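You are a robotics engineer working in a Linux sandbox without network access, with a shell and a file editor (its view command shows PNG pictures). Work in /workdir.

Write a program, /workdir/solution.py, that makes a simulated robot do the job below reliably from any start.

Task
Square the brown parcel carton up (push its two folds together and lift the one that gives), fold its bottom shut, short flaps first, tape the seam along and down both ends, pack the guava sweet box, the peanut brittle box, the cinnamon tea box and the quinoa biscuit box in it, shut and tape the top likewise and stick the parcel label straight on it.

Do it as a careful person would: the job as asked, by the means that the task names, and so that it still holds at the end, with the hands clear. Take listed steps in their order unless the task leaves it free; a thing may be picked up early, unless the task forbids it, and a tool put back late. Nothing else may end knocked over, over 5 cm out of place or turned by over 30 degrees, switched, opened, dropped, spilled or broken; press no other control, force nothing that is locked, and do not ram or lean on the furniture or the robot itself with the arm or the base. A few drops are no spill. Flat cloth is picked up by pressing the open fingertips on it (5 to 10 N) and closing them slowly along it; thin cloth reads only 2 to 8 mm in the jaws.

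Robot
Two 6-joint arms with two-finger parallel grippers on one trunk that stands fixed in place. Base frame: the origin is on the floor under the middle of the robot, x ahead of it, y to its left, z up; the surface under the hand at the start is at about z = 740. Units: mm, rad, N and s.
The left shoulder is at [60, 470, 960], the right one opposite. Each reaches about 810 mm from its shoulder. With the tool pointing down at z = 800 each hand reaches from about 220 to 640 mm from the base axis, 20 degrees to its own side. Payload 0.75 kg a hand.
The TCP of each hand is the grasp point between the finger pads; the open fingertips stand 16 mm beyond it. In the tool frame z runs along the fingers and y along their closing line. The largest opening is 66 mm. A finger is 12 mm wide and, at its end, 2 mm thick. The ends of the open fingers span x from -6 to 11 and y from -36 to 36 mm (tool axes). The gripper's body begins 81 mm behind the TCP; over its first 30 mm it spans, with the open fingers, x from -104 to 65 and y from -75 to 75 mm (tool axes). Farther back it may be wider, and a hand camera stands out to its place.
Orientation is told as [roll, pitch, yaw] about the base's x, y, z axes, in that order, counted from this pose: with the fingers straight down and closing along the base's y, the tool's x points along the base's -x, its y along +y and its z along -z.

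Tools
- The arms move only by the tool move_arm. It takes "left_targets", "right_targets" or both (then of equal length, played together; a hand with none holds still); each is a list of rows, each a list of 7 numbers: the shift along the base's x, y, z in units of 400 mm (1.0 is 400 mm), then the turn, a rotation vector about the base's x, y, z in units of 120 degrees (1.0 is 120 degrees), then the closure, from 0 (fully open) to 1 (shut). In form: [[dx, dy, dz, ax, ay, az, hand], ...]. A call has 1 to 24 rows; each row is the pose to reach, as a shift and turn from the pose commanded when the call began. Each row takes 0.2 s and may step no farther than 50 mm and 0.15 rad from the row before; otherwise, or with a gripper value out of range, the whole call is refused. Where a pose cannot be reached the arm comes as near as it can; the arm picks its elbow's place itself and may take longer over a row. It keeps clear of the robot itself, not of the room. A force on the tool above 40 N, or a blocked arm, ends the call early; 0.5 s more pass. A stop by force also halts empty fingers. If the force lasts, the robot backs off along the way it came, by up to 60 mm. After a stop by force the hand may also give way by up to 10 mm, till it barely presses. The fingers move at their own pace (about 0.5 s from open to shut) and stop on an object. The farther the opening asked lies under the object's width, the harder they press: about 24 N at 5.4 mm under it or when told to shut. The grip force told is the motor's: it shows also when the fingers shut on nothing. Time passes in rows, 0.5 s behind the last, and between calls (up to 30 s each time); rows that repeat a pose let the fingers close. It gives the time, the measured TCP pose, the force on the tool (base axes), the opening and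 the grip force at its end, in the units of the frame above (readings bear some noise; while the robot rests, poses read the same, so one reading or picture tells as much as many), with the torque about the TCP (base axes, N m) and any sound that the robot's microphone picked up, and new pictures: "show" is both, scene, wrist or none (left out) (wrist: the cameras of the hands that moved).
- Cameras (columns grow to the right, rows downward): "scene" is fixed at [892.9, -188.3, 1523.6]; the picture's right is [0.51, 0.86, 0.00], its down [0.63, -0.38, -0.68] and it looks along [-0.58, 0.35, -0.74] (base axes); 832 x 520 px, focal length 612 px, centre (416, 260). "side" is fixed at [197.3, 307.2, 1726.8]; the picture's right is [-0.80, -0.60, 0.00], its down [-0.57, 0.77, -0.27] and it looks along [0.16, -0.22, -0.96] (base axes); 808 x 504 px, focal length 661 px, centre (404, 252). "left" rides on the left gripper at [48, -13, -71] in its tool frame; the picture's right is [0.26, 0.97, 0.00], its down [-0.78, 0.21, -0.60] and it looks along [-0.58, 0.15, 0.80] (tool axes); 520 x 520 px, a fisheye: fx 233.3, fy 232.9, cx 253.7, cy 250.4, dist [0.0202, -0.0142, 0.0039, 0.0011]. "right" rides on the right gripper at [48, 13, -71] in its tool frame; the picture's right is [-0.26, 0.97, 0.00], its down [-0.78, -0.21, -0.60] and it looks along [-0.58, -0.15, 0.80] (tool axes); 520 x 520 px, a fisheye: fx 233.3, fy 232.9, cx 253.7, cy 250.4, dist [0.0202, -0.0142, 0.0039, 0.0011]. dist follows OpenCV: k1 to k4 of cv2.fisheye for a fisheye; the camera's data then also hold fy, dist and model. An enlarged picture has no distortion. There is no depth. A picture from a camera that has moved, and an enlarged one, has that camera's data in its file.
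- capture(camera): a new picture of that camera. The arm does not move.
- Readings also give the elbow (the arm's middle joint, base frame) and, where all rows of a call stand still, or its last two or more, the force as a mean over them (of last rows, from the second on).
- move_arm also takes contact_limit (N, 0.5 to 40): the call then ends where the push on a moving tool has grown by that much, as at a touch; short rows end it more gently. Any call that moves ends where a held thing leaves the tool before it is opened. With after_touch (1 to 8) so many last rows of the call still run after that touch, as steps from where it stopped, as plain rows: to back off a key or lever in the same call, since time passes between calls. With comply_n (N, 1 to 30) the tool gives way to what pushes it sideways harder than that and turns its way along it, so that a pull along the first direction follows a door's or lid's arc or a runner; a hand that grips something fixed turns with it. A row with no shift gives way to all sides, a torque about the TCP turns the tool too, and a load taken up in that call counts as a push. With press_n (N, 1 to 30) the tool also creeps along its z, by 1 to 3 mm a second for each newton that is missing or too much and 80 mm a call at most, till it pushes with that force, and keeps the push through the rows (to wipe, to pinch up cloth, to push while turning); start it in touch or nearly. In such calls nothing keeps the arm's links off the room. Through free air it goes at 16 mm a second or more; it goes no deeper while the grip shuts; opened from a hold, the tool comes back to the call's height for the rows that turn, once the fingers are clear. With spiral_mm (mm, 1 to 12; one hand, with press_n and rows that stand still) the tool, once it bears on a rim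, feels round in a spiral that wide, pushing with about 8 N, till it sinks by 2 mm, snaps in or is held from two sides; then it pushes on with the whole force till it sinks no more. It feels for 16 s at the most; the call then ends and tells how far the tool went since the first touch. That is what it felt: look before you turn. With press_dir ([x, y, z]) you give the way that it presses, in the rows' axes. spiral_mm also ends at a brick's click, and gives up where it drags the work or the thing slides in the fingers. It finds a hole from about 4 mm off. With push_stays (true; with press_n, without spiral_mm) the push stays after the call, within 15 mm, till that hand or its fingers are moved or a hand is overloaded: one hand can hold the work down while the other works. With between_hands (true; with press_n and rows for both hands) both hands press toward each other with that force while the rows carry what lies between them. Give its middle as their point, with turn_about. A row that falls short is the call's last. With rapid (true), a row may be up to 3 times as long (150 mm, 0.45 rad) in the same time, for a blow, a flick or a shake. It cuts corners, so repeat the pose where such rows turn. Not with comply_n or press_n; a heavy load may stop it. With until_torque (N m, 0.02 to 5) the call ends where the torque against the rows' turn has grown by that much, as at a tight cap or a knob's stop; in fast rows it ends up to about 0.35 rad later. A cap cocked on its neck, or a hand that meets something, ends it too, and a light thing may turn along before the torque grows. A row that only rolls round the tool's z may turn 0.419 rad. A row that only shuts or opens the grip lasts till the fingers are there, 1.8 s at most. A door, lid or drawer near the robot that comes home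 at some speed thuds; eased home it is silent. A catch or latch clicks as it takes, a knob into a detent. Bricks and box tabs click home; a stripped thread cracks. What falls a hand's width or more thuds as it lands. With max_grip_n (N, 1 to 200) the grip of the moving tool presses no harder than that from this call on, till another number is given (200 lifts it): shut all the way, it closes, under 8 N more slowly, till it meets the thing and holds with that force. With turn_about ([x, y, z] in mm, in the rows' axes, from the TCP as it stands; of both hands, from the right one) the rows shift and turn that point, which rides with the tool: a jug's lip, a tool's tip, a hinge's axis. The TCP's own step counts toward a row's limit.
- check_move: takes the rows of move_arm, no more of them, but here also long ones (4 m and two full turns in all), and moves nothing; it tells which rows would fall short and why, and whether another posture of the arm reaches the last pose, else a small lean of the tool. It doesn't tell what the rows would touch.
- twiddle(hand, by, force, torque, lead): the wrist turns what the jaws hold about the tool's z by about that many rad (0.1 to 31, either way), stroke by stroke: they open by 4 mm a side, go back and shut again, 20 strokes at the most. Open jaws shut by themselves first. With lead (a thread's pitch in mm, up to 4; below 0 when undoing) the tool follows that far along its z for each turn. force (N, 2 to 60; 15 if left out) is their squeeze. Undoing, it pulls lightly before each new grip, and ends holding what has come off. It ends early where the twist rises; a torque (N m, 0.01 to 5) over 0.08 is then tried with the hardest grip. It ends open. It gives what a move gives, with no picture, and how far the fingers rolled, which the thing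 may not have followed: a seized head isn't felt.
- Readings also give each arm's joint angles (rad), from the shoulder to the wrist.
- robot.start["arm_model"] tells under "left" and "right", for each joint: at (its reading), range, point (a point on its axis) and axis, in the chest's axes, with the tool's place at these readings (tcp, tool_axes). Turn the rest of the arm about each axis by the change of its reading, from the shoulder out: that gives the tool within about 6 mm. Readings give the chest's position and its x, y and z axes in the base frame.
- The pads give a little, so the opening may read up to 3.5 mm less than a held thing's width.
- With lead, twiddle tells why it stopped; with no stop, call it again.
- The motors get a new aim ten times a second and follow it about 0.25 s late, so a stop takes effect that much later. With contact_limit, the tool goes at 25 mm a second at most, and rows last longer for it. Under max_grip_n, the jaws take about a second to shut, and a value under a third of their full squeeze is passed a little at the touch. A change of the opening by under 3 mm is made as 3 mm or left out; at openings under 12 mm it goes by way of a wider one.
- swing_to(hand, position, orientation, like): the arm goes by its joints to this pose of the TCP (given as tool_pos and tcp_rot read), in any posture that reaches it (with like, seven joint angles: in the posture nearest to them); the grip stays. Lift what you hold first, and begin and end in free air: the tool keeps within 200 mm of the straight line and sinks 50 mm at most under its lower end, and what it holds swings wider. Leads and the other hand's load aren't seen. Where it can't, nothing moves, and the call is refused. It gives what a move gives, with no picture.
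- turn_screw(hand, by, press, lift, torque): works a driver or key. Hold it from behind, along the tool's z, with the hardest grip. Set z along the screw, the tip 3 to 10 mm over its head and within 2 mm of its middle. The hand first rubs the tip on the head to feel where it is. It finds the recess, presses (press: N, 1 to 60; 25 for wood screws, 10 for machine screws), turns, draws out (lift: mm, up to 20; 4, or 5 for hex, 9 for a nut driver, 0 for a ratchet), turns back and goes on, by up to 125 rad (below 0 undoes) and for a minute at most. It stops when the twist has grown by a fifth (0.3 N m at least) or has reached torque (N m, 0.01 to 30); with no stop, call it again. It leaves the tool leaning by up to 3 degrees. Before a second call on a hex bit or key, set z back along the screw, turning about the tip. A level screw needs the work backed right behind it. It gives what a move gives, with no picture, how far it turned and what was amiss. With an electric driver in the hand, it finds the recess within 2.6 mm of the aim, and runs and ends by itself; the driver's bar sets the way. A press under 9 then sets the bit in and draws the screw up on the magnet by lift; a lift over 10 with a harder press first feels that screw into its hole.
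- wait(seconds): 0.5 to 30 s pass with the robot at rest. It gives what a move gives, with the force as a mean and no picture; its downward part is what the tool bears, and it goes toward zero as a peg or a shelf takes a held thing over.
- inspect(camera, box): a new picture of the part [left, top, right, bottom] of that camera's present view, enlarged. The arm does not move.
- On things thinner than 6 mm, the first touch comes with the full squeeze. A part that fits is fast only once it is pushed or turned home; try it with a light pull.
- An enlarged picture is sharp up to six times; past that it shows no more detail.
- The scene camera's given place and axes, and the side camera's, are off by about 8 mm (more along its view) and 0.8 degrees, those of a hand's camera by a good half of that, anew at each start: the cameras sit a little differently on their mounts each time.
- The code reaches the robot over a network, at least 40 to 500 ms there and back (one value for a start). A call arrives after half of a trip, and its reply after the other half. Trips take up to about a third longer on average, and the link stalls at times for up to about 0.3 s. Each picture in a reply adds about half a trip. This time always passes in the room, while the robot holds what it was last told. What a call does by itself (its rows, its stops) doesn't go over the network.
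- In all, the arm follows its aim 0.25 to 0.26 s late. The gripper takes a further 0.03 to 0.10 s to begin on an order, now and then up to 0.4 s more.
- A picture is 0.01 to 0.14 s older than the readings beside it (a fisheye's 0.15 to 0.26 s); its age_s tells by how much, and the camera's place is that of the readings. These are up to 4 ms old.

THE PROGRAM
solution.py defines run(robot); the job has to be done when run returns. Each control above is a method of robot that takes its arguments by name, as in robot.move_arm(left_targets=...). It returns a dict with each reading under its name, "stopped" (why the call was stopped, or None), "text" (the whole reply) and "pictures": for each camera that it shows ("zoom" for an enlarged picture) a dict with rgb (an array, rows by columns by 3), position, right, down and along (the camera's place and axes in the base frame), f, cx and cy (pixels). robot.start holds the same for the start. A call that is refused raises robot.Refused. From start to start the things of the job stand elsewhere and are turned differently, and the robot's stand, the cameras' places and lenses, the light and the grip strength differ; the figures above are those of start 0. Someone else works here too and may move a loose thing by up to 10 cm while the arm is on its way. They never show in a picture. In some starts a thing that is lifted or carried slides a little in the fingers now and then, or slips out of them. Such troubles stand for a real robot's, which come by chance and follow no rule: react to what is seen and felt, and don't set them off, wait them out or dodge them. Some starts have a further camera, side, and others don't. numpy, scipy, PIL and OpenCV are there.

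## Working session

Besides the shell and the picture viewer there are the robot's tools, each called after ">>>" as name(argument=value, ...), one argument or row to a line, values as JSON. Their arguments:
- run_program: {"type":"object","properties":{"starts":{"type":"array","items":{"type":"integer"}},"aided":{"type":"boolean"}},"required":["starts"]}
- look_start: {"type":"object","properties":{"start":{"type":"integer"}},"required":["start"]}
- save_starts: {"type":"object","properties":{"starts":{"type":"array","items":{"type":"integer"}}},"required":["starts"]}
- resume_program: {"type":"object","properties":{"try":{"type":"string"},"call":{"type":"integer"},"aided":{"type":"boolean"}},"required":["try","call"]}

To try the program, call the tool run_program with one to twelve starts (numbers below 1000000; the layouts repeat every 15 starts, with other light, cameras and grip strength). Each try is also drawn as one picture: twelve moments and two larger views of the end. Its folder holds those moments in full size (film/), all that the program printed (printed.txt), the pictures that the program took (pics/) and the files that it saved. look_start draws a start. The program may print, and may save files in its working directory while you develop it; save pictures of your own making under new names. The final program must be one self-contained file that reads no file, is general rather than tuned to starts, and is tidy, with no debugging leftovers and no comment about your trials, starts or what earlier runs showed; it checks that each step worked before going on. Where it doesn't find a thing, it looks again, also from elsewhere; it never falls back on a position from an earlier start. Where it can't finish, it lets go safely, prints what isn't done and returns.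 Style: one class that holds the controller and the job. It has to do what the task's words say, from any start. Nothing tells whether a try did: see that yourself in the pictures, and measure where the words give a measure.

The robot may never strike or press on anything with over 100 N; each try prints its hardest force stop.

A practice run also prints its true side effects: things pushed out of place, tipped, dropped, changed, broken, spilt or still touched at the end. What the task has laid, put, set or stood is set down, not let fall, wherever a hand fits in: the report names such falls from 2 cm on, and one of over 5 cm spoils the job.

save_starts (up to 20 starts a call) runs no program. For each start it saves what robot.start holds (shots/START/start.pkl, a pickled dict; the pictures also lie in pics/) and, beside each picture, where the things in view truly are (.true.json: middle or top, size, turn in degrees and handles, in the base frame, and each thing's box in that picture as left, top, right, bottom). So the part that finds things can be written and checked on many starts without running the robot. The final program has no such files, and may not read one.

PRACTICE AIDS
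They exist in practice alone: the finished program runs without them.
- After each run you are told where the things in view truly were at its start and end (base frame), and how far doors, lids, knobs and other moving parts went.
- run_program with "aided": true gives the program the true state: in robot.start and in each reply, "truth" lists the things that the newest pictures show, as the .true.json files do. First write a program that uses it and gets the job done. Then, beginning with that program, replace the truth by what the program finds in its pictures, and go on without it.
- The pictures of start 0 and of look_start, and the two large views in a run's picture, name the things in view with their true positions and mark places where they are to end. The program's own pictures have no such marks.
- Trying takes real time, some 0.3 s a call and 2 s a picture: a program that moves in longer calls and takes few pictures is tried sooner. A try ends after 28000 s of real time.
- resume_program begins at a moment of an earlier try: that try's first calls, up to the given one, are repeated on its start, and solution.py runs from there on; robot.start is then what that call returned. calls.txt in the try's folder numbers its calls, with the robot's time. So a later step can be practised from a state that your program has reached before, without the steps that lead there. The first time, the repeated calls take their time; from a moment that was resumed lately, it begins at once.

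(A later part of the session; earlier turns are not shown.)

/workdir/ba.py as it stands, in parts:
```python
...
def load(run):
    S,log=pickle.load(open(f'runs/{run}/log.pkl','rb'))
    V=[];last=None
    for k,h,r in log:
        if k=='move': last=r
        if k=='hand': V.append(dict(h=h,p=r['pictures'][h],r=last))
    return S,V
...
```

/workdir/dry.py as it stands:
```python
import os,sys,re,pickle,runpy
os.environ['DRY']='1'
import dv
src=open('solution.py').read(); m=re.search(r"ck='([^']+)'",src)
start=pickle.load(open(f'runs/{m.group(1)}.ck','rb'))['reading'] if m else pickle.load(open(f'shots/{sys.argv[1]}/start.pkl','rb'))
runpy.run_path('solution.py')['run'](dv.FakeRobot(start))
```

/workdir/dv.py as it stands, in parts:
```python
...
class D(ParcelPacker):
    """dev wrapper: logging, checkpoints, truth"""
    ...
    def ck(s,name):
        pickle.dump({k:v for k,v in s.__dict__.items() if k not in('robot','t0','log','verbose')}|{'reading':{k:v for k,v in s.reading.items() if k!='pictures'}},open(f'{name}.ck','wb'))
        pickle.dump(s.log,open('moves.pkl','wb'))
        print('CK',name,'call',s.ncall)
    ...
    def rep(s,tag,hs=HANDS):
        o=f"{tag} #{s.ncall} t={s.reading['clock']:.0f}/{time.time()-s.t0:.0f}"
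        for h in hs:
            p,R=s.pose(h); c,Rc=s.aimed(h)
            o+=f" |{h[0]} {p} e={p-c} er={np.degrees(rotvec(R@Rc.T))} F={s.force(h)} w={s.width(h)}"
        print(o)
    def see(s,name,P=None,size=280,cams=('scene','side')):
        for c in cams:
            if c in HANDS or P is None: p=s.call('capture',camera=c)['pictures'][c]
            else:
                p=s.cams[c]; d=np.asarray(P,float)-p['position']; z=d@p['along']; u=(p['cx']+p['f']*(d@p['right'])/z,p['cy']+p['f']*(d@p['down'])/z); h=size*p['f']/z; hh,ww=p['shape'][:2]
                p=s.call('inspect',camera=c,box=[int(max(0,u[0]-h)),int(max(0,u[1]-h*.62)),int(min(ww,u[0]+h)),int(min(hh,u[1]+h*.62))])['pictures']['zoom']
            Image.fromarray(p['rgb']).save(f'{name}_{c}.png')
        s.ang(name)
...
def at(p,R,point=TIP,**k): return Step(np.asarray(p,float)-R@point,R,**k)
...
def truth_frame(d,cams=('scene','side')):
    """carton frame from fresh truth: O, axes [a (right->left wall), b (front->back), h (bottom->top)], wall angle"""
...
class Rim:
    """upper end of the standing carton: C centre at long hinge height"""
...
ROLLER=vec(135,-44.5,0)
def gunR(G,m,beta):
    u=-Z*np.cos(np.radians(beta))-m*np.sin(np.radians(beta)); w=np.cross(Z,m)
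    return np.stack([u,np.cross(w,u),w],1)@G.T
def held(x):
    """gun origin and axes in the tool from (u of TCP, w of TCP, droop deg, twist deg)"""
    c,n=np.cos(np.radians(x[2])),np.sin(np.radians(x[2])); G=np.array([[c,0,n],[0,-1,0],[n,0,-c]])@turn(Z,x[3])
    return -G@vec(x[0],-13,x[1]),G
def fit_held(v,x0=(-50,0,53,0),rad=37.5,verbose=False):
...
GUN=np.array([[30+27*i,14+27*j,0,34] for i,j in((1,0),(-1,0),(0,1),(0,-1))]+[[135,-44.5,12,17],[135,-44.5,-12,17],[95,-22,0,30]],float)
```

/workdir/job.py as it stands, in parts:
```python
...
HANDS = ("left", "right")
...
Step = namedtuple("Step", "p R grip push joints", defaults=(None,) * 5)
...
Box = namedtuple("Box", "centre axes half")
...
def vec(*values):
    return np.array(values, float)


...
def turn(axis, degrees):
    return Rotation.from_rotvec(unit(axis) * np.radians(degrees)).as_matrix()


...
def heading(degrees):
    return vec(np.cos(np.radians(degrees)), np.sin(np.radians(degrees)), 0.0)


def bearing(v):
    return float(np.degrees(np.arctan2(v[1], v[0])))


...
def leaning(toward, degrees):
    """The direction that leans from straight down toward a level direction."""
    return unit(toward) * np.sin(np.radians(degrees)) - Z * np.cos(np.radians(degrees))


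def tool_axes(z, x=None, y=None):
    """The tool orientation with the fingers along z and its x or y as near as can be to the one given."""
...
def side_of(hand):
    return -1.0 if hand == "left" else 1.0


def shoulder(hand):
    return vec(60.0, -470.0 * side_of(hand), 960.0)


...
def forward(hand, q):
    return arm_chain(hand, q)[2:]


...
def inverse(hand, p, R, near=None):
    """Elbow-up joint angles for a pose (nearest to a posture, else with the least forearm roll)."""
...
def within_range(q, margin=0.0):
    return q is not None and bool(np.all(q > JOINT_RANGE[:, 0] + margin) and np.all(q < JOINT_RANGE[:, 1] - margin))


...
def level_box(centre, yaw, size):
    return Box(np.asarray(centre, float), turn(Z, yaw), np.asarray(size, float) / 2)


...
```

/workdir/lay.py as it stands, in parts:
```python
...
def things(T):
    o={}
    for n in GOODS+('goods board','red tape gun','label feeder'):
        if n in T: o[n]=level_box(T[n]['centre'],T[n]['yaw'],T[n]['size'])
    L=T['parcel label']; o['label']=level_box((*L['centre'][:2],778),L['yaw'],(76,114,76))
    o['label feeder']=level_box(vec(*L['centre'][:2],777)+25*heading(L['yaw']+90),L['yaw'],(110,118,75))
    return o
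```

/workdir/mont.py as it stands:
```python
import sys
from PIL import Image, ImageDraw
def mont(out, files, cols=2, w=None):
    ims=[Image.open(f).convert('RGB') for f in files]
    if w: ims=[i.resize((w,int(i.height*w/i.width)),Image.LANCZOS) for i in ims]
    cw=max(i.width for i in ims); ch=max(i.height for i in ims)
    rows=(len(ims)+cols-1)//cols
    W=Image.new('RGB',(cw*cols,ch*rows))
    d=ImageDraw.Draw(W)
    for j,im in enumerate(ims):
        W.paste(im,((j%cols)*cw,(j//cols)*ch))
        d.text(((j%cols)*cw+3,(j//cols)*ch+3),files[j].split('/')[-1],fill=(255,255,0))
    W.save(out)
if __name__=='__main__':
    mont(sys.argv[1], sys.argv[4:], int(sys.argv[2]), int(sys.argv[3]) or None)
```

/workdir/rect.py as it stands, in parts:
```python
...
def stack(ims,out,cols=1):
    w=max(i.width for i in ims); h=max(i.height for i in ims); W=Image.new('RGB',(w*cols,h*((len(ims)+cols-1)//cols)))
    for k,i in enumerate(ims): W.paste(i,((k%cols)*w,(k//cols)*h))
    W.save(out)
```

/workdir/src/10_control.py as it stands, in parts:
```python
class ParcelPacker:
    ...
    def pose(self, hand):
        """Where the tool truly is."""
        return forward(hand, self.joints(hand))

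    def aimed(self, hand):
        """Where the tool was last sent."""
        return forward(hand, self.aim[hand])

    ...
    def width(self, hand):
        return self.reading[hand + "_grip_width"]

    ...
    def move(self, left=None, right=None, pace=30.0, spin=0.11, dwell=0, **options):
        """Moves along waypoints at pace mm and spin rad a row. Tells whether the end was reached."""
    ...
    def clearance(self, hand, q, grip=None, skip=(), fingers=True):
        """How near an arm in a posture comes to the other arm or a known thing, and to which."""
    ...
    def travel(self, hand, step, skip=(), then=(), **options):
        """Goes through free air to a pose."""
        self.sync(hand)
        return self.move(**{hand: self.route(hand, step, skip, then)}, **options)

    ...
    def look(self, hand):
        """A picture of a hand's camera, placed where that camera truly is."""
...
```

```bash
cd /workdir && head -14 runs/045_start11/printed.txt | cut -c1-200; python3 mont.py v/m.png 2 600 runs/045_start11/end_right.png runs/045_start11/up_scene.png
```

```text
   frame [422.  263.9 866.2] a 81.3 h [  -0.    -0.1 -100. ] wall 89.7 n 7 res 1.0
[-64.5  -2.9  54.6   0. ]
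hold #350 t=627/30 |r [338.9 190.3 927.7] e=[-0.4  1.3  4.1] er=[ 0.4 -0.1  0.3] F=[ 1.4  6.8 19.6] w=19.9
  sound 353 heard: rip
  sound 354 heard: rip, rip
b-12 f6 (down 353) 354 [88.8 -1.5 11.4] beta -13 21.8 
  sound 357 heard: snap, rip
  sound 358 heard: rip, rip
b-27 f6 (down 357) 358 [89.4 -1.6 10.6] beta -28 21.8 
  sound 360 heard: snap
beside 361 [-135.    -0.9  -57.3] beta -25 21.8 
touch 362 [-113.6   -0.8  -56.4] beta -24 22.4 [-63.9  -3.1  54.2   4. ]
z-38 364 [-112.6   -0.5  -40.8] beta -24 22.7 
z-24 365 [-112.8   -0.8  -29.7] beta -24 22.7 
```

View /workdir/v/m.png

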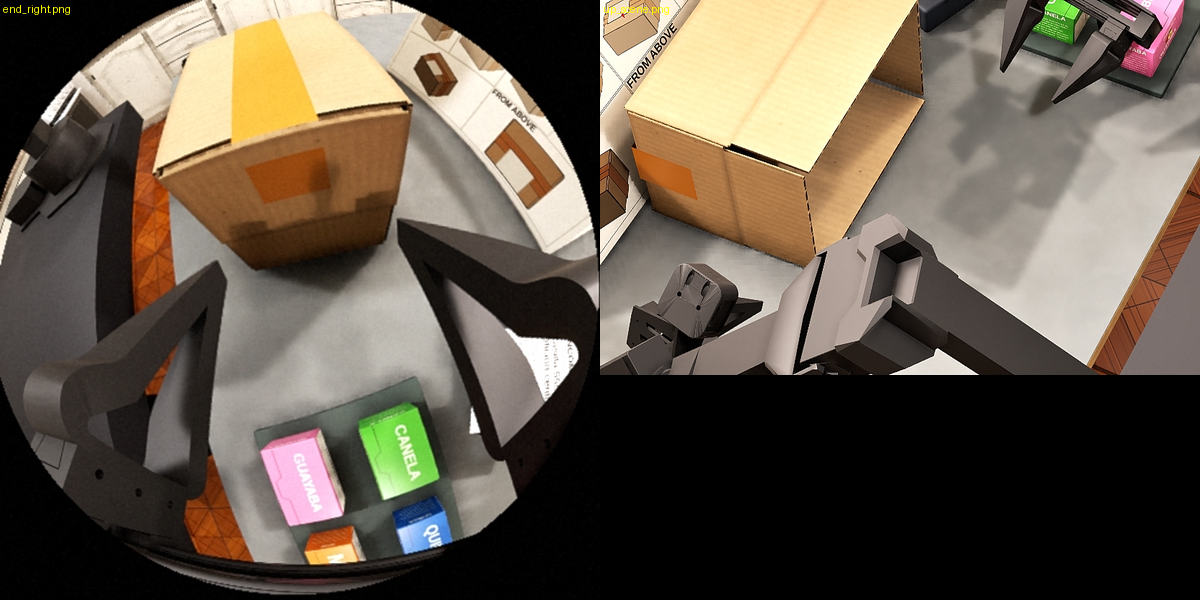

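```bash
cd /workdir; ls runs/045_start11/ runs/045_start11/film; tail -30 runs/045_start11/calls.txt | cut -c1-150
```

```text
runs/045_start11/:
calls.txt
end_right.png
film
film.png
gunback.ck
hug.ck
moves.pkl
pics
printed.txt
solution.py
up.ck
up_scene.png

runs/045_start11/film:
00_545s.png
01_574s.png
02_605s.png
03_644s.png
04_678s.png
05_681s.png
06_717s.png
07_721s.png
08_732s.png
09_746s.png
10_753s.png
11_754s.png
382 705.1 s move_arm
383 708.6 s move_arm
384 711.9 s move_arm
385 714.9 s move_arm
386 717.5 s move_arm
387 719.2 s move_arm
388 721.1 s move_arm
389 721.3 s capture
390 721.7 s capture
391 725.6 s move_arm
392 726.9 s move_arm
393 728.6 s move_arm
394 730.4 s move_arm
395 732.1 s move_arm
396 732.4 s capture
397 732.7 s capture
398 736.1 s move_arm
399 739.2 s move_arm
400 739.4 s capture
401 739.8 s capture
402 743.3 s move_arm
403 746.2 s move_arm
404 746.4 s capture
405 746.8 s capture
406 749.4 s move_arm
407 751.0 s move_arm
408 752.5 s move_arm
409 752.7 s capture
410 753.0 s capture
411 753.4 s inspect
```

View /workdir/runs/045_start11/film.png

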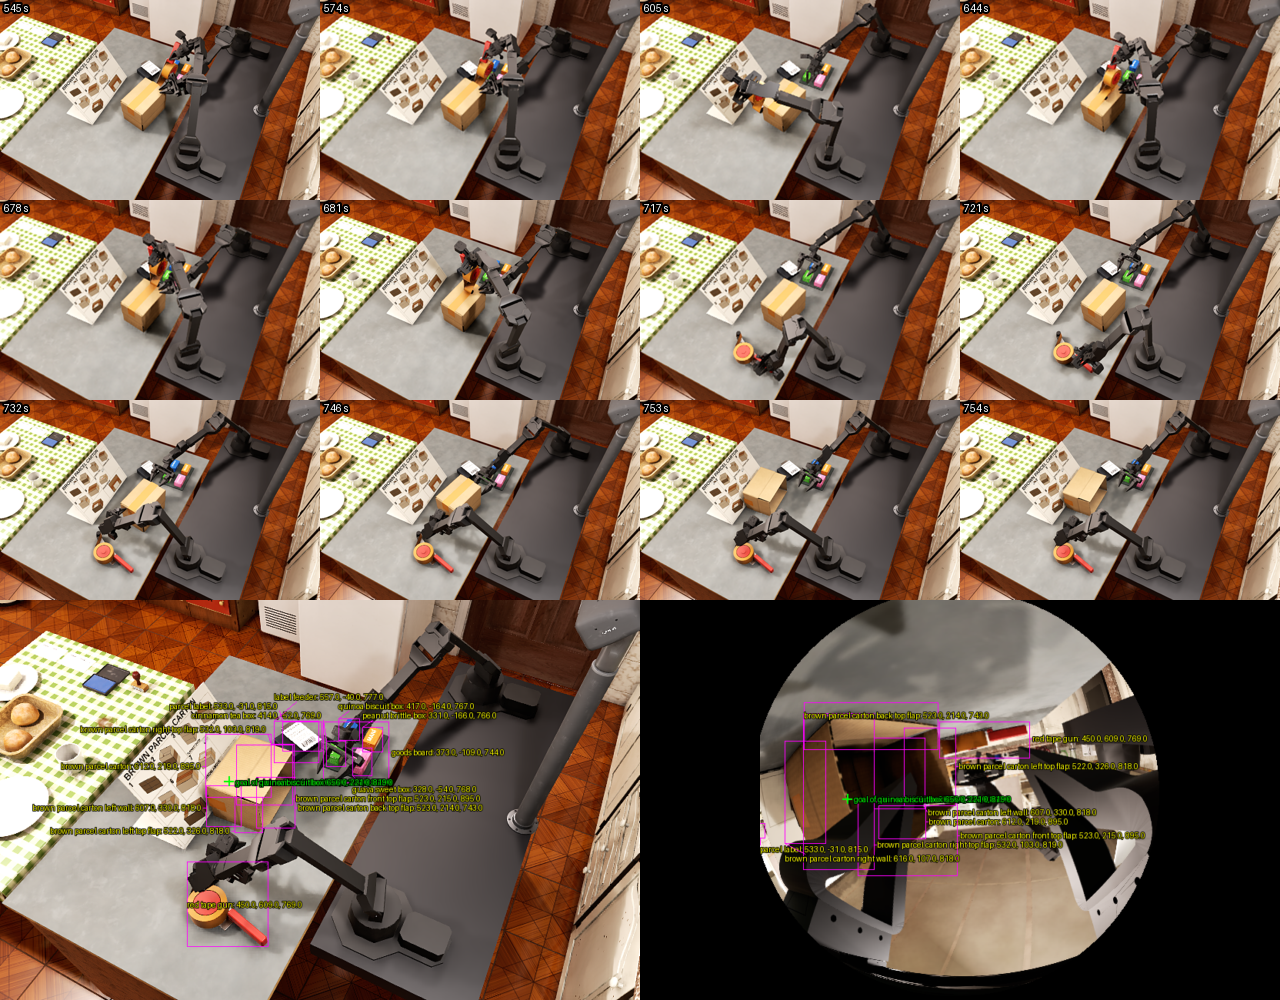

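```bash
cd /workdir && cat > solution.py <<'EOF'
import sys; sys.path.insert(0,'/workdir')
from dv import *
def run(robot):
    d=D(robot,ck='045_start11/hug'); O,F,th=truth_frame(d); r=Rim(O,F)
    def pair(O,a,up,lam,gap=0,f=0,grip=None):
        out=[]
        for h in HANDS:
            n=a*side_of(h); z=n*np.cos(np.radians(lam))-up*np.sin(np.radians(lam))
            out.append(at(O-n*(114+gap),tool_axes(z,x=up),push=f*n,grip=grip))
        return out
    for lam,f,grip,dz in ((25,16,.1,-20),(5,9,.1,0),(25,9,1,-30),(45,9,.1,-20)):
        print('TEST',lam,f,grip,dz); P=O+dz*Z
        d.move(*pair(O,r.a,Z,25,12,0),pace=8); d.move(*pair(P,r.a,Z,lam,12,0,grip),pace=10,dwell=2)
        d.move(*pair(P,r.a,Z,lam,0,f),pace=3,dwell=2); d.rep('hug')
        d.move(*pair(P+25*Z,r.a,Z,lam,0,f),pace=4,dwell=2); d.rep('lift'); truth_frame(d)
        if lam==25 and grip==.1: d.see('lift',O,200,['scene','left','right'])
        d.move(*pair(P,r.a,Z,lam,0,f),pace=4,dwell=1); d.move(*pair(P,r.a,Z,lam,12,0),pace=4)
        O,F,th=truth_frame(d); r=Rim(O,F)
EOF
python3 dry.py | grep -v frame | cut -c1-150 | tail -4
```

```text
lift #420 t=765/0 |l [441.7 393.6 865.4] e=[0. 0. 0.] er=[0. 0. 0.] F=[ 8.1 11.5 -2.8] w=59.9 |r [403.7 136.9 865.4] e=[0. 0. 0.] er=[0. 0. 0.] F=[ -5
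TEST 45 9 0.1 -20
hug #429 t=776/0 |l [441.3 391.3 855.5] e=[0. 0. 0.] er=[0. 0. 0.] F=[ 8.1 11.5 -2.8] w=59.9 |r [404.  139.2 855.5] e=[0. 0. 0.] er=[0. 0. 0.] F=[ -5.
lift #430 t=779/0 |l [441.3 391.3 880.5] e=[0. 0. 0.] er=[0. 0. 0.] F=[ 8.1 11.5 -2.8] w=59.9 |r [404.  139.2 880.5] e=[0. 0. 0.] er=[0. 0. 0.] F=[ -5
```

>>> resume_program(
  try="045_start11",
  call=394,
  aided=true,
)

```text
start 11: the program ran to its end; ended at 785 s after 45 calls; force stops 0; side effects: none; picture: runs/046_start11/film.png
truly, at the start (base frame, mm): brown parcel carton middle [372.0, 294.0, 742.0], turned -88.0 degrees; guava sweet box middle [328.0, -54.0, 768.0], turned -89.0 degrees; brown parcel carton inside top [328.0, 292.0, 818.0], turned -88.0 degrees; peanut brittle box middle [331.0, -166.0, 766.0], turned -89.0 degrees; cinnamon tea box middle [414.0, -52.0, 769.0], turned -89.0 degrees; quinoa biscuit box middle [417.0, -164.0, 767.0], turned -89.0 degrees; parcel label middle [533.0, -31.0, 815.0], turned -110.0 degrees; brown parcel carton left top flap middle [456.0, 332.0, 748.0], turned to 0.0 degrees (shut 90.0, open 0.0); brown parcel carton left wall middle [371.0, 329.0, 748.0], turned to 2.0 degrees (shut 90.0, open 0.0); brown parcel carton front top flap middle [461.0, 297.0, 742.0], turned to 0.0 degrees (shut 90.0, open 0.0); goods board middle [373.0, -109.0, 744.0], turned -89.0 degrees; brown parcel carton left bottom flap middle [286.0, 326.0, 748.0], turned to 0.0 degrees (shut 90.0, open 0.0); brown parcel carton back bottom flap middle [289.0, 141.0, 751.0], turned to 0.0 degrees (shut 90.0, open 0.0); brown parcel carton front bottom flap middle [283.0, 291.0, 742.0], turned to 0.0 degrees (shut 90.0, open 0.0);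 brown parcel carton back wall middle [378.0, 144.0, 751.0], turned to 178.0 degrees (shut 90.0, open 0.0); brown parcel carton back top flap middle [466.0, 147.0, 751.0], turned to 0.0 degrees (shut 90.0, open 0.0)
truly, at the end (base frame, mm): brown parcel carton middle [346.0, 271.0, 866.0], turned -96.0 degrees; guava sweet box middle [328.0, -54.0, 768.0], turned -89.0 degrees; brown parcel carton inside top [422.0, 263.0, 911.0], turned -96.0 degrees; peanut brittle box middle [331.0, -166.0, 766.0], turned -89.0 degrees; cinnamon tea box middle [418.0, -51.0, 784.0], turned 176.0 degrees; quinoa biscuit box middle [417.0, -164.0, 767.0], turned -89.0 degrees; parcel label middle [533.0, -31.0, 815.0], turned -110.0 degrees; brown parcel carton left wall middle [434.0, 374.0, 866.0], turned to 89.7 degrees (shut 90.0, open 0.0); brown parcel carton right wall middle [412.0, 151.0, 866.0], turned to 89.7 degrees (shut 90.0, open 0.0); brown parcel carton right top flap middle [411.0, 152.0, 782.0], turned to 1.4 degrees (shut 90.0, open 0.0); brown parcel carton left top flap middle [434.0, 373.0, 782.0], turned to 1.4 degrees (shut 90.0, open 0.0); brown parcel carton left bottom flap middle [430.0, 336.0, 913.0], turned to 89.9 degrees (shut 90.0, open 0.0); brown parcel carton right bottom flap middle [415.0, 189.0, 913.0], turned to 89.9 degrees (shut 90.0, open 0.0); brown parcel carton back wall middle [499.0, 255.0, 866.0], turned to 90.3 degrees (shut 90.0, open 0.0); brown parcel carton back bottom flap middle [461.0, 259.0, 917.0], turned to 89.9 degrees (shut 90.0, open 0.0); brown parcel carton front bottom flap middle [384.0, 267.0, 917.0], turned to 90.2 degrees (shut 90.0, open 0.0)
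truly, parts that move: brown parcel carton left top flap turns from 90 (shut) to 0 (open) degrees: 0 at the start, 0 to 1.4 on the way, 1.4 at the end; brown parcel carton left wall turns from 90 (shut) to 0 (open) degrees: 2 at the start, 2 to 89.7 on the way, 89.7 at the end; brown parcel carton front top flap turns from 90 (shut) to 0 (open) degrees: 0 at the start, 0 to 1.1 on the way, 1.1 at the end; brown parcel carton left bottom flap turns from 90 (shut) to 0 (open) degrees: 0 at the start, 0 to 90 on the way, 89.9 at the end; brown parcel carton back bottom flap turns from 90 (shut) to 0 (open) degrees: 0 at the start, 0 to 90.1 on the way, 89.9 at the end; brown parcel carton front bottom flap turns from 90 (shut) to 0 (open) degrees: 0 at the start, 0 to 90.3 on the way, 90.2 at the end; brown parcel carton back wall turns from 90 (shut) to 0 (open) degrees: 178 at the start, 90.3 to 178 on the way, 90.3 at the end; brown parcel carton back top flap turns from 90 (shut) to 0 (open) degrees: 0 at the start, 0 to 1.2 on the way, 1.2 at the end
   frame [422.8 265.5 866.3] a 81.6 h [  -0.1    0.  -100. ] wall 89.7 n 10 res 1.8
TEST 25 16 0.1 -20
hug #399 t=736/9 |l [442.8 396.3 849.5] e=[ 1.1  2.4 -0.8] er=[ 0.3 -0.7  0.1] F=[ 6.6 18.  -3.9] w=59.9 |r [406.1 135.8 845.2] e=[ 2.2 -1.3 -5.1] er=[-0.5 -0.6 -0.2] F=[ -6.  -22.8   3.9] w=58.8
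lift #400 t=738/13 |l [442.3 396.6 875.1] e=[ 0.6  2.7 -0.3] er=[ 0.  -0.5  0.3] F=[ 6.6 17.7 -3.8] w=59.9 |r [407.7 135.8 868.3] e=[ 3.8 -1.3 -7. ] er=[-0.4 -0.9 -0.1] F=[ 2.8 -8.7 -4.8] w=58.8
   frame [423.  267.2 866.6] a 82.3 h [   0.     0.1 -100. ] wall 89.7 n 10 res 1.7
lift: wall 90/90 bottom L90,R90,F90,B90 top L1,R1,F1,B1 c [347.0, 278.0, 867.0] -98.0 90 in [423.0, 268.0, 911.0] -98.0
   frame [423.3 264.7 866.3] a 82.0 h [   0.1   -0.  -100. ] wall 89.7 n 10 res 2.0
TEST 5 9 0.1 0
hug #412 t=751/34 |l [441.6 394.7 862.7] e=[ 0.3  1.  -2. ] er=[0.5 0.  0.1] F=[ 7.3 11.4 -5.4] w=59.9 |r [402.9 137.1 861.5] e=[-2.3  1.3 -3.2] er=[-0.2  0.4  0.2] F=[ -6.4 -15.7   4.9] w=58.8
lift #413 t=753/39 |l [441.3 394.3 888.4] e=[-0.1  0.7 -1.3] er=[ 0.2 -0.   0.2] F=[ 5.2  7.7 -4.3] w=59.9 |r [402.8 136.9 879.7] e=[ -2.4   1.2 -10. ] er=[-0.9  0.3  0.3] F=[ 4.8  1.7 -6.4] w=58.8
   frame [426.1 266.  889.2] a 82.7 h [  0.6   4.3 -99.9] wall 89.7 n 10 res 1.5
   frame [424.  263.8 866.3] a 82.3 h [  -0.    0. -100.] wall 89.7 n 10 res 1.6
TEST 25 9 1 -30
hug #422 t=764/57 |l [442.3 394.7 839. ] e=[ 1.   2.3 -1.3] er=[ 0.2 -0.2  0.3] F=[ 7.  11.2 -3.6] w=0.0 |r [407.  133.3 834.9] e=[ 0.3 -1.9 -5.5] er=[-0.5  0.3 -0.4] F=[ -5.9 -15.3   3.6] w=0.0
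lift #423 t=766/61 |l [440.7 394.6 864.5] e=[-0.6  2.2 -0.8] er=[-0.   0.5  0.4] F=[ 4.9  9.8 -3.4] w=0.0 |r [408.2 133.2 858.3] e=[ 1.5 -2.  -7. ] er=[-0.7  0.2 -0.4] F=[ 4.7 -0.9 -4.9] w=0.0
   frame [423.  265.  866.3] a 83.4 h [  -0.    0. -100.] wall 89.7 n 10 res 1.8
   frame [422.5 263.2 866.3] a 83.7 h [   0.   -0. -100.] wall 89.7 n 10 res 1.9
TEST 45 9 0.1 -20
hug #432 t=777/77 |l [437.2 393.2 855.3] e=[ 0.6  3.3 -0.2] er=[ 0.3 -0.2  0.1] F=[ 6.4 11.8 -3.5] w=59.1 |r [411.4 132.9 848.7] e=[ 2.9 -3.7 -6.8] er=[-0.7 -0.1  0.2] F=[ -5.3 -16.9   1.3] w=59.1
lift #433 t=780/80 |l [438.3 393.1 881.6] e=[1.7 3.2 1.1] er=[-0.1 -0.6 -0.1] F=[ 1.2 10.7 -4.1] w=59.1 |r [412.3 132.8 871.7] e=[ 3.8 -3.8 -8.8] er=[-0.9 -0.2 -0. ] F=[ 0.2 -7.8 -3.3] w=59.1
   frame [422.6 264.  866.3] a 84.2 h [   0.   -0. -100.] wall 89.7 n 10 res 1.9
   frame [422.6 262.7 866.3] a 84.2 h [   0.   -0. -100.] wall 89.7 n 10 res 1.7
```

```bash
cd /workdir; cat > t4.py <<'EOF'
from dv import *
import pickle
np.set_printoptions(precision=2)
d=ParcelPacker(type('R',(),dict(start=pickle.load(open('shots/11/start.pkl','rb'))))())
c,G=held((-60,-2.8,54,0)); roller=c+G@ROLLER; d.load['left']=np.c_[c+GUN[:,:3]@G.T,GUN[:,3]]
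for C,b in ((vec(415,258,0),78),(vec(415,290,0),78),(vec(400,280,0),70),(vec(400,290,0),85)):
  for zt in (919,845):
    m=heading(b); bb=np.cross(m,Z); top=C+zt*Z
    H=top-75*m-60*bb; RR=tool_axes(leaning(m+.9*bb,62),x=Z); st=at(H,RR); qr=inverse('right',st.p,st.R); d.aim['right']=qr; d.grip['right']=.7
    print(C,b,zt,'right reach %.0f'%np.linalg.norm(st.p-200*st.R[:,2]-shoulder('right')))
    for beta in (-30,-40,-50,-60,-70):
        o=''
        for sk in (0,8,-8):
          for z in (-50,):
            s=at(top-122*m+z*Z,turn(m,-sk)@gunR(G,m,beta),roller); q=inverse('left',s.p,s.R)
            o+=' | sk%d reach %.0f'%(sk,np.linalg.norm(s.p-200*s.R[:,2]-shoulder('left')))
            if q is not None: o+=' q4 %.2f q5 %.2f ok %d clear %.0f %s'%(q[4],q[5],within_range(q),*d.clearance('left',q,1))
        print('  ',beta,o)
EOF
python3 t4.py
```

```text
[415. 258.   0.] 78 919 right reach 571
   -30  | sk0 reach 575 q4 1.64 q5 0.81 ok 1 clear 35 right | sk8 reach 550 q4 1.56 q5 1.01 ok 1 clear 25 right | sk-8 reach 600 q4 1.81 q5 0.59 ok 1 clear 45 right
   -40  | sk0 reach 602 q4 1.84 q5 0.63 ok 1 clear 6 right | sk8 reach 582 q4 1.73 q5 0.87 ok 1 clear -6 right | sk-8 reach 623
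   -50  | sk0 reach 625 | sk8 reach 611 | sk-8 reach 642
   -60  | sk0 reach 646 | sk8 reach 636 | sk-8 reach 657
   -70  | sk0 reach 662 | sk8 reach 658 | sk-8 reach 668
[415. 258.   0.] 78 845 right reach 568
   -30  | sk0 reach 553 q4 1.48 q5 0.98 ok 1 clear 35 right | sk8 reach 530 q4 1.43 q5 1.17 ok 1 clear 19 right | sk-8 reach 578 q4 1.58 q5 0.78 ok 1 clear 36 table
   -40  | sk0 reach 586 q4 1.68 q5 0.84 ok 1 clear 13 right | sk8 reach 568 q4 1.62 q5 1.03 ok 1 clear -22 right | sk-8 reach 606
   -50  | sk0 reach 616 | sk8 reach 603 q4 1.84 q5 0.77 ok 0 clear -45 right | sk-8 reach 631
   -60  | sk0 reach 643 | sk8 reach 635 | sk-8 reach 653
   -70  | sk0 reach 666 | sk8 reach 663 | sk-8 reach 671
[415. 290.   0.] 78 919 right reach 602
   -30  | sk0 reach 546 q4 1.55 q5 0.88 ok 1 clear 35 right | sk8 reach 521 q4 1.49 q5 1.07 ok 1 clear 25 right | sk-8 reach 573 q4 1.65 q5 0.69 ok 1 clear 45 right
   -40  | sk0 reach 572 q4 1.70 q5 0.78 ok 1 clear 43 right | sk8 reach 552 q4 1.65 q5 0.97 ok 1 clear 25 right | sk-8 reach 594 q4 1.81 q5 0.58 ok 1 clear 33 right
   -50  | sk0 reach 595 q4 1.85 q5 0.63 ok 1 clear -8 right | sk8 reach 580 q4 1.80 q5 0.83 ok 1 clear -13 right | sk-8 reach 612
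   -60  | sk0 reach 615 | sk8 reach 605 q4 1.96 q5 0.57 ok 0 clear -50 right | sk-8 reach 626
   -70  | sk0 reach 631 | sk8 reach 626 | sk-8 reach 637
[415. 290.   0.] 78 845 right reach 600
   -30  | sk0 reach 524 q4 1.40 q5 1.03 ok 1 clear 35 right | sk8 reach 500 q4 1.37 q5 1.23 ok 1 clear 25 right | sk-8 reach 550 q4 1.47 q5 0.83 ok 1 clear 36 table
   -40  | sk0 reach 556 q4 1.57 q5 0.94 ok 1 clear 38 table | sk8 reach 537 q4 1.55 q5 1.13 ok 1 clear 3 right | sk-8 reach 576 q4 1.64 q5 0.75 ok 1 clear 36 table
   -50  | sk0 reach 585 q4 1.74 q5 0.80 ok 1 clear -1 right | sk8 reach 572 q4 1.71 q5 0.98 ok 1 clear -22 right | sk-8 reach 601 q4 1.83 q5 0.59 ok 1 clear 3 right
   -60  | sk0 reach 612 | sk8 reach 604 q4 1.90 q5 0.71 ok 0 clear -48 right | sk-8 reach 622
   -70  | sk0 reach 635 | sk8 reach 632 | sk-8 reach 640
[400. 280.   0.] 70 919 right reach 619Traceback (most recent call last):
  File "/workdir/t4.py", line 17, in <module>
    if q is not None: o+=' q4 %.2f q5 %.2f ok %d clear %.0f %s'%(q[4],q[5],within_range(q),*d.clearance('left',q,1))
                                                                                            ~~~~~~~~~~~^^^^^^^^^^^^
  File "/workdir/job.py", line 372, in clearance
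    its = self.balls(other, self.aim[other], self.grip[other])
  File "/workdir/job.py", line 359, in balls
    points, _, p, R = arm_chain(hand, q)
                      ~~~~~~~~~^^^^^^^^^
  File "/workdir/job.py", line 111, in arm_chain
    waist = about(2, s * q[0])
                         ~^^^
TypeError: 'NoneType' object is not subscriptable
```

```bash
cd /workdir && cat > t4.py <<'EOF'
from dv import *
import pickle
np.set_printoptions(precision=2)
c,G=held((-62,-2.8,54,0)); roller=c+G@ROLLER
for run in ('042','044','045'):
    print(run)
    for e in pickle.load(open(f'runs/{run}_start11/moves.pkl','rb')) if os.path.exists(f'runs/{run}_start11/moves.pkl') else []:
        if 'left' not in e['hands'] or e['n']>376: continue
        r=e['reading']; p,R=forward('left',e['aim']['left']); tq=vec(*r['left_wrist_torque'])@R[:,2]
        m=heading(80); u=R@G[:,0]; beta=np.degrees(np.arctan2(-u@m,-u[2]))
        kw=np.cross(R@roller,-m)@R[:,2]/1000; kt=np.cross(R@roller,Z)@R[:,2]/1000
        print('  ',e['n'],'beta %.0f'%beta,'push',e['push']['left'],'tq6 %.2f'%tq,'per N wall %.3f top %.3f'%(kw,kt),'w',r['left_grip_width'],r['left_grasp_force'])
EOF
python3 t4.py
```

```text
042
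044
   310 beta -24 push [0.  0.  3.5] tq6 -0.06 per N wall -0.100 top 0.064 w 21.8 22.5
   311 beta -24 push [1.15 5.89 3.5 ] tq6 -0.25 per N wall -0.100 top 0.064 w 21.8 22.0
   313 beta -24 push [1.15 5.89 3.5 ] tq6 -0.29 per N wall -0.100 top 0.064 w 21.8 23.1
   314 beta -24 push [1.15 5.89 3.5 ] tq6 -0.29 per N wall -0.100 top 0.064 w 21.8 23.1
   315 beta -24 push [1.15 5.89 3.5 ] tq6 -0.36 per N wall -0.100 top 0.064 w 21.8 23.0
   316 beta -24 push [1.15 5.89 3.5 ] tq6 -0.37 per N wall -0.100 top 0.064 w 21.8 22.9
   319 beta -24 push [1.53 7.85 3.5 ] tq6 -0.37 per N wall -0.100 top 0.064 w 22.1 23.2
   321 beta -24 push [1.53 7.85 3.5 ] tq6 -0.35 per N wall -0.100 top 0.064 w 22.1 23.4
   322 beta -24 push [1.53 7.85 3.5 ] tq6 -0.41 per N wall -0.100 top 0.064 w 22.1 22.7
   323 beta -24 push [1.53 7.85 3.5 ] tq6 -0.45 per N wall -0.100 top 0.064 w 22.4 23.0
   324 beta -24 push [1.53 7.85 3.5 ] tq6 -0.47 per N wall -0.100 top 0.064 w 22.4 23.0
   327 beta -24 push [1.91 9.82 3.5 ] tq6 -0.57 per N wall -0.100 top 0.064 w 23.0 22.9
   329 beta -24 push [1.91 9.82 3.5 ] tq6 -0.53 per N wall -0.100 top 0.064 w 23.0 23.1
   330 beta -24 push [1.91 9.82 3.5 ] tq6 -0.55 per N wall -0.100 top 0.064 w 23.0 22.9
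   331 beta -24 push [1.91 9.82 3.5 ] tq6 -0.58 per N wall -0.100 top 0.064 w 23.0 23.3
   332 beta -24 push [1.91 9.82 3.5 ] tq6 -0.63 per N wall -0.100 top 0.064 w 23.0 23.2
   335 beta -24 push [0.  0.  3.5] tq6 -0.09 per N wall -0.100 top 0.064 w 22.1 23.1
   337 beta 12 push [0.  0.  3.5] tq6 0.07 per N wall -0.119 top -0.005 w 21.8 22.3
   338 beta 20 push [0.  0.  3.5] tq6 0.08 per N wall -0.117 top -0.024 w 21.8 22.5
045
   351 beta 3 push [0.  0.  3.5] tq6 0.04 per N wall -0.119 top 0.012 w 21.8 22.2
   352 beta -12 push [0.  0.  3.5] tq6 0.00 per N wall -0.112 top 0.042 w 21.8 22.8
   353 beta -12 push [ 0.   0.  -2.5] tq6 0.14 per N wall -0.112 top 0.042 w 21.8 22.7
   354 beta -12 push [ 0.   0.  -2.5] tq6 0.17 per N wall -0.112 top 0.042 w 21.8 21.8
   355 beta -12 push [0.  0.  3.5] tq6 -0.04 per N wall -0.112 top 0.042 w 21.8 23.1
   356 beta -27 push [0.  0.  3.5] tq6 -0.07 per N wall -0.097 top 0.070 w 21.8 22.5
   357 beta -27 push [ 0.   0.  -2.5] tq6 0.19 per N wall -0.097 top 0.070 w 21.8 22.6
   358 beta -27 push [ 0.   0.  -2.5] tq6 0.23 per N wall -0.097 top 0.070 w 21.8 22.9
   359 beta -27 push [0.  0.  3.5] tq6 -0.08 per N wall -0.097 top 0.070 w 21.8 22.3
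   360 beta 0 push [0.  0.  3.5] tq6 0.07 per N wall -0.119 top 0.018 w 21.8 22.8
   361 beta -25 push [0.  0.  3.5] tq6 -0.07 per N wall -0.100 top 0.066 w 21.8 22.7
   362 beta -25 push [1.06 6.92 3.5 ] tq6 -0.37 per N wall -0.100 top 0.066 w 22.4 23.3
   364 beta -25 push [1.06 6.92 3.5 ] tq6 -0.44 per N wall -0.100 top 0.066 w 22.7 23.2
   365 beta -25 push [1.06 6.92 3.5 ] tq6 -0.44 per N wall -0.100 top 0.066 w 22.7 22.8
   366 beta -25 push [1.06 6.92 3.5 ] tq6 -0.40 per N wall -0.100 top 0.066 w 22.7 22.3
   367 beta -25 push [1.06 6.92 3.5 ] tq6 -0.40 per N wall -0.100 top 0.066 w 22.7 22.9
   368 beta -11 push [0.  0.  3.5] tq6 -0.02 per N wall -0.113 top 0.041 w 21.8 22.7
   369 beta 5 push [0.  0.  3.5] tq6 0.10 per N wall -0.120 top 0.008 w 21.8 22.2
   371 beta 10 push [ 0.   0.  -2.5] tq6 0.08 per N wall -0.120 top -0.003 w 21.8 22.2
   372 beta 10 push [ 0.   0.  -2.5] tq6 -0.02 per N wall -0.120 top -0.003 w 21.8 22.7
   375 beta 20 push [0.  0.  3.5] tq6 0.16 per N wall -0.118 top -0.023 w 21.8 23.1
```

```bash
cd /workdir; cat > solution.py <<'EOF'
import sys; sys.path.insert(0,'/workdir')
from dv import *
def run(robot):
    d=D(robot,ck='044_start11/end'); O,F,th=truth_frame(d); r=Rim(O,F)
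    m=r.a; top=r.C+2*Z; W=3.5*Z; ax=np.stack([r.a,r.b,Z],1)
    x0=fit_held(d.look('left'),(-60,-2,53,0)); print(x0); c,G=held(x0); roller=c+G@ROLLER
    tq=lambda: vec(*d.reading['left_wrist_torque'])@d.pose('left')[1][:,2]
    def say(k,look=False):
        p,R=d.pose('left'); u=R@G[:,0]; print(k,d.ncall,(p+R@roller-top)@ax,'beta %.0f'%np.degrees(np.arctan2(-u@m,-u[2])),d.width('left'),'tq %.2f'%tq(),fit_held(d.look('left'),x0) if look else '')
        return (p+R@roller-top)@ax
    def g(a,z,b,sk=0,f=None,n=Z): return at(top+a*m+z*Z,turn(m,-sk)@gunR(G,m,b),roller,push=None if f is None else W-f*n)
    H=top-75*r.a-60*r.b; way=r.a+.9*r.b; RR=tool_axes(leaning(way,62),x=Z)
    d.move(right=[at(top-170*m+40*Z-40*r.b,RR,grip=.7,joints=True),at(H+50*Z-20*way,RR)])
    d.move(right=[at(H+12*Z,RR),at(H,RR,push=-12*Z)],pace=6,dwell=2); d.rep('hold',['right'])
    B=-27
    d.move([g(0,35,10),g(-100,30,0),g(-135,20,-12),g(-140,-15,B),g(-134,-48,B)],pace=15,dwell=1); say('beside'); t0=tq(); a=-110
    d.move(g(a,-48,B,0,8,-m),pace=3,dwell=1); say('touch')
    for z in (-48,-48,-36,-24,-12,-2):
        N=(t0-tq())/.1; a+=float(np.clip((5-N)*3.5,-4,6))
        d.move(g(a,z,B),pace=3,dwell=1); say(f'z{z} a{a:.0f}')
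    d.move([g(-130,0,B,0,0),g(-122,18,-10),g(-104,20,5)],pace=6,dwell=1); say('over',True)
    d.move(g(-104,12,10,0,6),pace=3,dwell=1); say('top')
    d.move(g(-40,12,10),pace=8,dwell=1); say('a40'); truth_frame(d)
    d.move([g(-30,40,10,0,0,Z),g(60,100,20),g(200,100,20)],pace=15); say('off')
    p,R=d.aimed('right'); d.move(right=[Step(p+15*Z,push=0*Z),Step(p+40*Z-40*r.a)],pace=10)
    d.move(right=at(top-190*m+10*Z,tool_axes(leaning(m,55),x=Z),grip=0,joints=True),dwell=1); d.see('end',top,260,['right'])
    x0=fit_held(d.look('left'),x0); print(x0)
    u=heading(-14); v=np.cross(Z,u); P=vec(458,601,769)+x0[0]*u-13*v; R=tool_axes(leaning(u,43),x=u)@turn(Z,0)
    d.things['carton']=Box(O+38*F[:,2],F,vec(114,79,90))
    d.move(g(350,120,20),pace=20); d.move(Step(P+200*Z,R,joints=True)); d.move(Step(P+35*Z,R),pace=15); d.move(Step(P+1*Z,R,push=0*Z),pace=5,dwell=2); d.rep('gun down',['left'])
    d.move(Step(grip=.3),dwell=3); d.load['left']=np.zeros((0,4)); d.move(Step(P+90*Z,R),pace=15); d.ck('gunback')
    O,F,th=truth_frame(d); r=Rim(O,F)
    for k,t in d.T.items():
        if k.endswith(' box') or 'feeder' in k or 'gun' in k: d.things[k]=level_box(t['centre'],t['yaw'],t['size'])
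    def pair(O,a,up,lam,gap=0,f=0,grip=None):
        out=[]
        for h in HANDS:
            n=a*side_of(h); z=n*np.cos(np.radians(lam))-up*np.sin(np.radians(lam))
            out.append(at(O+22*up-n*(114+gap),tool_axes(z,x=up),vec(8.5 if lam>0 else -6,0,16),push=f*n,grip=grip))
        return out
    goal=vec(415,258,792.5); a2=heading(78); f=9
    def way(s):
        W=[pair(O+40*Z,r.a,Z,4,f=f)]
        for t in np.linspace(0,1,13)[1:]:
            a=turn(Z,t*(78-bearing(r.a)))@r.a; c=O*(1-t)+goal*t; c[2]=906 if t<.7 else 906-(t-.7)*270
            W.append(pair(c,a,turn(a,s*180*t)@Z,np.interp(t,[0,.5,.7,1],[4,0,-5,-48]),f=f))
        return W
    for h,st,w in zip(HANDS,pair(O+40*Z,r.a,Z,25,45,grip=.1),zip(*way(-1))): d.travel(h,st,then=w)
    d.things.pop('carton')
    for lam in (16,10):
        d.move(*pair(O,r.a,Z,lam,8),pace=15,dwell=1); d.move(*pair(O,r.a,Z,lam,0,f),pace=3,dwell=2)
        d.move(*pair(O+15*Z,r.a,Z,lam,0,f),pace=4,dwell=1); print('lam',lam); truth_frame(d); d.move(*pair(O,r.a,Z,lam,0,f),pace=4,dwell=1); d.move(*pair(O,r.a,Z,lam,8),pace=4)
    d.move(*pair(O,r.a,Z,4,8),pace=15,dwell=1); d.move(*pair(O,r.a,Z,4,0,f),pace=3,dwell=2); d.rep('hug'); d.ck('hug')
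    W=way(-1)
    d.move(*W[0],pace=10,dwell=1); d.rep('lift'); truth_frame(d)
    d.move(*zip(*W[1:7]),pace=15,spin=.09,dwell=1); d.rep('half'); truth_frame(d)
    d.move(*zip(*W[7:]),pace=15,spin=.09,dwell=1); d.rep('round'); truth_frame(d)
    d.move(*pair(goal-1*Z,a2,-Z,-48,0,f),pace=5,dwell=2); d.rep('down')
    d.move(*pair(goal,a2,-Z,-48,3,0),pace=3,dwell=1); d.move(*pair(goal+40*Z,a2,-Z,-48,40,0),pace=15); truth_frame(d); d.see('up',O,260,['scene']); d.ck('up')
EOF
python3 dry.py | grep -v frame | cut -c1-150 | tail -22
```

```text
z-2 a-74 358 [-74.   0.  -2.] beta -27 21.8 tq 0.10 
over 360 [-104.   -0.   20.] beta 5 21.8 tq 0.12 [-60.  -2.  53.   0.]
top 361 [-104.    0.   12.] beta 10 21.8 tq 0.12 
a40 362 [-40.  -0.  12.] beta 10 21.8 tq 0.12 
off 365 [200.  -0. 100.] beta 20 21.8 tq 0.12 
[-60.  -2.  53.   0.]
   near 373 4 table left
   near 374 -30 table left
gun down #374 t=704/0 |l [396.6 602.9 770. ] e=[0. 0. 0.] er=[0. 0. 0.] F=[-1.9 -0.2 -4.8] w=21.8
   near 375 -30 table left
lam 16
   near 388 8 cinnamon tea box right
lam 10
   near 394 8 cinnamon tea box right
   near 395 -3 cinnamon tea box right
   near 396 -2 cinnamon tea box right
hug #396 t=736/0 |l [450.2 386.9 881. ] e=[0. 0. 0.] er=[0. 0. 0.] F=[-1.9 -0.2 -4.8] w=21.8 |r [398.5 131.  881. ] e=[0. 0. 0.] er=[0. 0. 0.] F=[ 5.2
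   near 397 7 cinnamon tea box right
lift #397 t=738/0 |l [450.2 386.9 921. ] e=[0. 0. 0.] er=[0. 0. 0.] F=[-1.9 -0.2 -4.8] w=21.8 |r [398.5 131.  921. ] e=[0. 0. 0.] er=[0. 0. 0.] F=[ 5.
half #400 t=743/0 |l [418.6 391.4 906. ] e=[0. 0. 0.] er=[0. 0. 0.] F=[-1.9 -0.2 -4.8] w=21.8 |r [365.9 136.8 906. ] e=[0. 0. 0.] er=[0. 0. 0.] F=[ 5.
round #404 t=750/0 |l [441.9 384.3 810.9] e=[0. 0. 0.] er=[0. 0. 0.] F=[-1.9 -0.2 -4.8] w=21.8 |r [388.1 131.7 810.9] e=[0. 0. 0.] er=[0. 0. 0.] F=[ 5
down #407 t=752/0 |l [441.9 384.3 777.4] e=[0. 0. 0.] er=[0. 0. 0.] F=[-1.9 -0.2 -4.8] w=21.8 |r [388.1 131.7 777.4] e=[0. 0. 0.] er=[0. 0. 0.] F=[ 5.
```

```bash
cd /workdir && python3 - <<'EOF'
s=open('solution.py').read()
s=s.replace("at(O+22*up-n*(114+gap),tool_axes(z,x=up),vec(8.5 if lam>0 else -6,0,16),push=f*n,grip=grip)","at(O+25*up-n*(114+gap+6*abs(np.sin(np.radians(lam)))),tool_axes(z,x=up),vec(0,0,16),push=f*n,grip=grip)")
open('solution.py','w').write(s)
EOF
python3 dry.py | grep -v frame | cut -c1-150 | tail -12
```

```text
   near 374 -30 table left
gun down #374 t=704/0 |l [396.6 602.9 770. ] e=[0. 0. 0.] er=[0. 0. 0.] F=[-1.9 -0.2 -4.8] w=21.8
   near 375 -30 table left
lam 16
lam 10
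   near 395 5 cinnamon tea box right
   near 396 6 cinnamon tea box right
hug #396 t=736/0 |l [450.2 386.7 892.4] e=[0. 0. 0.] er=[0. 0. 0.] F=[-1.9 -0.2 -4.8] w=21.8 |r [398.5 131.1 892.4] e=[0. 0. 0.] er=[0. 0. 0.] F=[ 5.2
lift #397 t=738/0 |l [450.2 386.7 932.4] e=[0. 0. 0.] er=[0. 0. 0.] F=[-1.9 -0.2 -4.8] w=21.8 |r [398.5 131.1 932.4] e=[0. 0. 0.] er=[0. 0. 0.] F=[ 5.
half #400 t=743/0 |l [421.6 390.8 906. ] e=[0. 0. 0.] er=[0. 0. 0.] F=[-1.9 -0.2 -4.8] w=21.8 |r [368.8 136.2 906. ] e=[0. 0. 0.] er=[0. 0. 0.] F=[ 5.
round #404 t=750/0 |l [441.9 384.3 811.9] e=[0. 0. 0.] er=[0. 0. 0.] F=[-1.9 -0.2 -4.8] w=21.8 |r [388.1 131.7 811.9] e=[0. 0. 0.] er=[0. 0. 0.] F=[ 5
down #407 t=752/1 |l [441.9 384.3 778.4] e=[0. 0. 0.] er=[0. 0. 0.] F=[-1.9 -0.2 -4.8] w=21.8 |r [388.1 131.7 778.4] e=[0. 0. 0.] er=[0. 0. 0.] F=[ 5.
```

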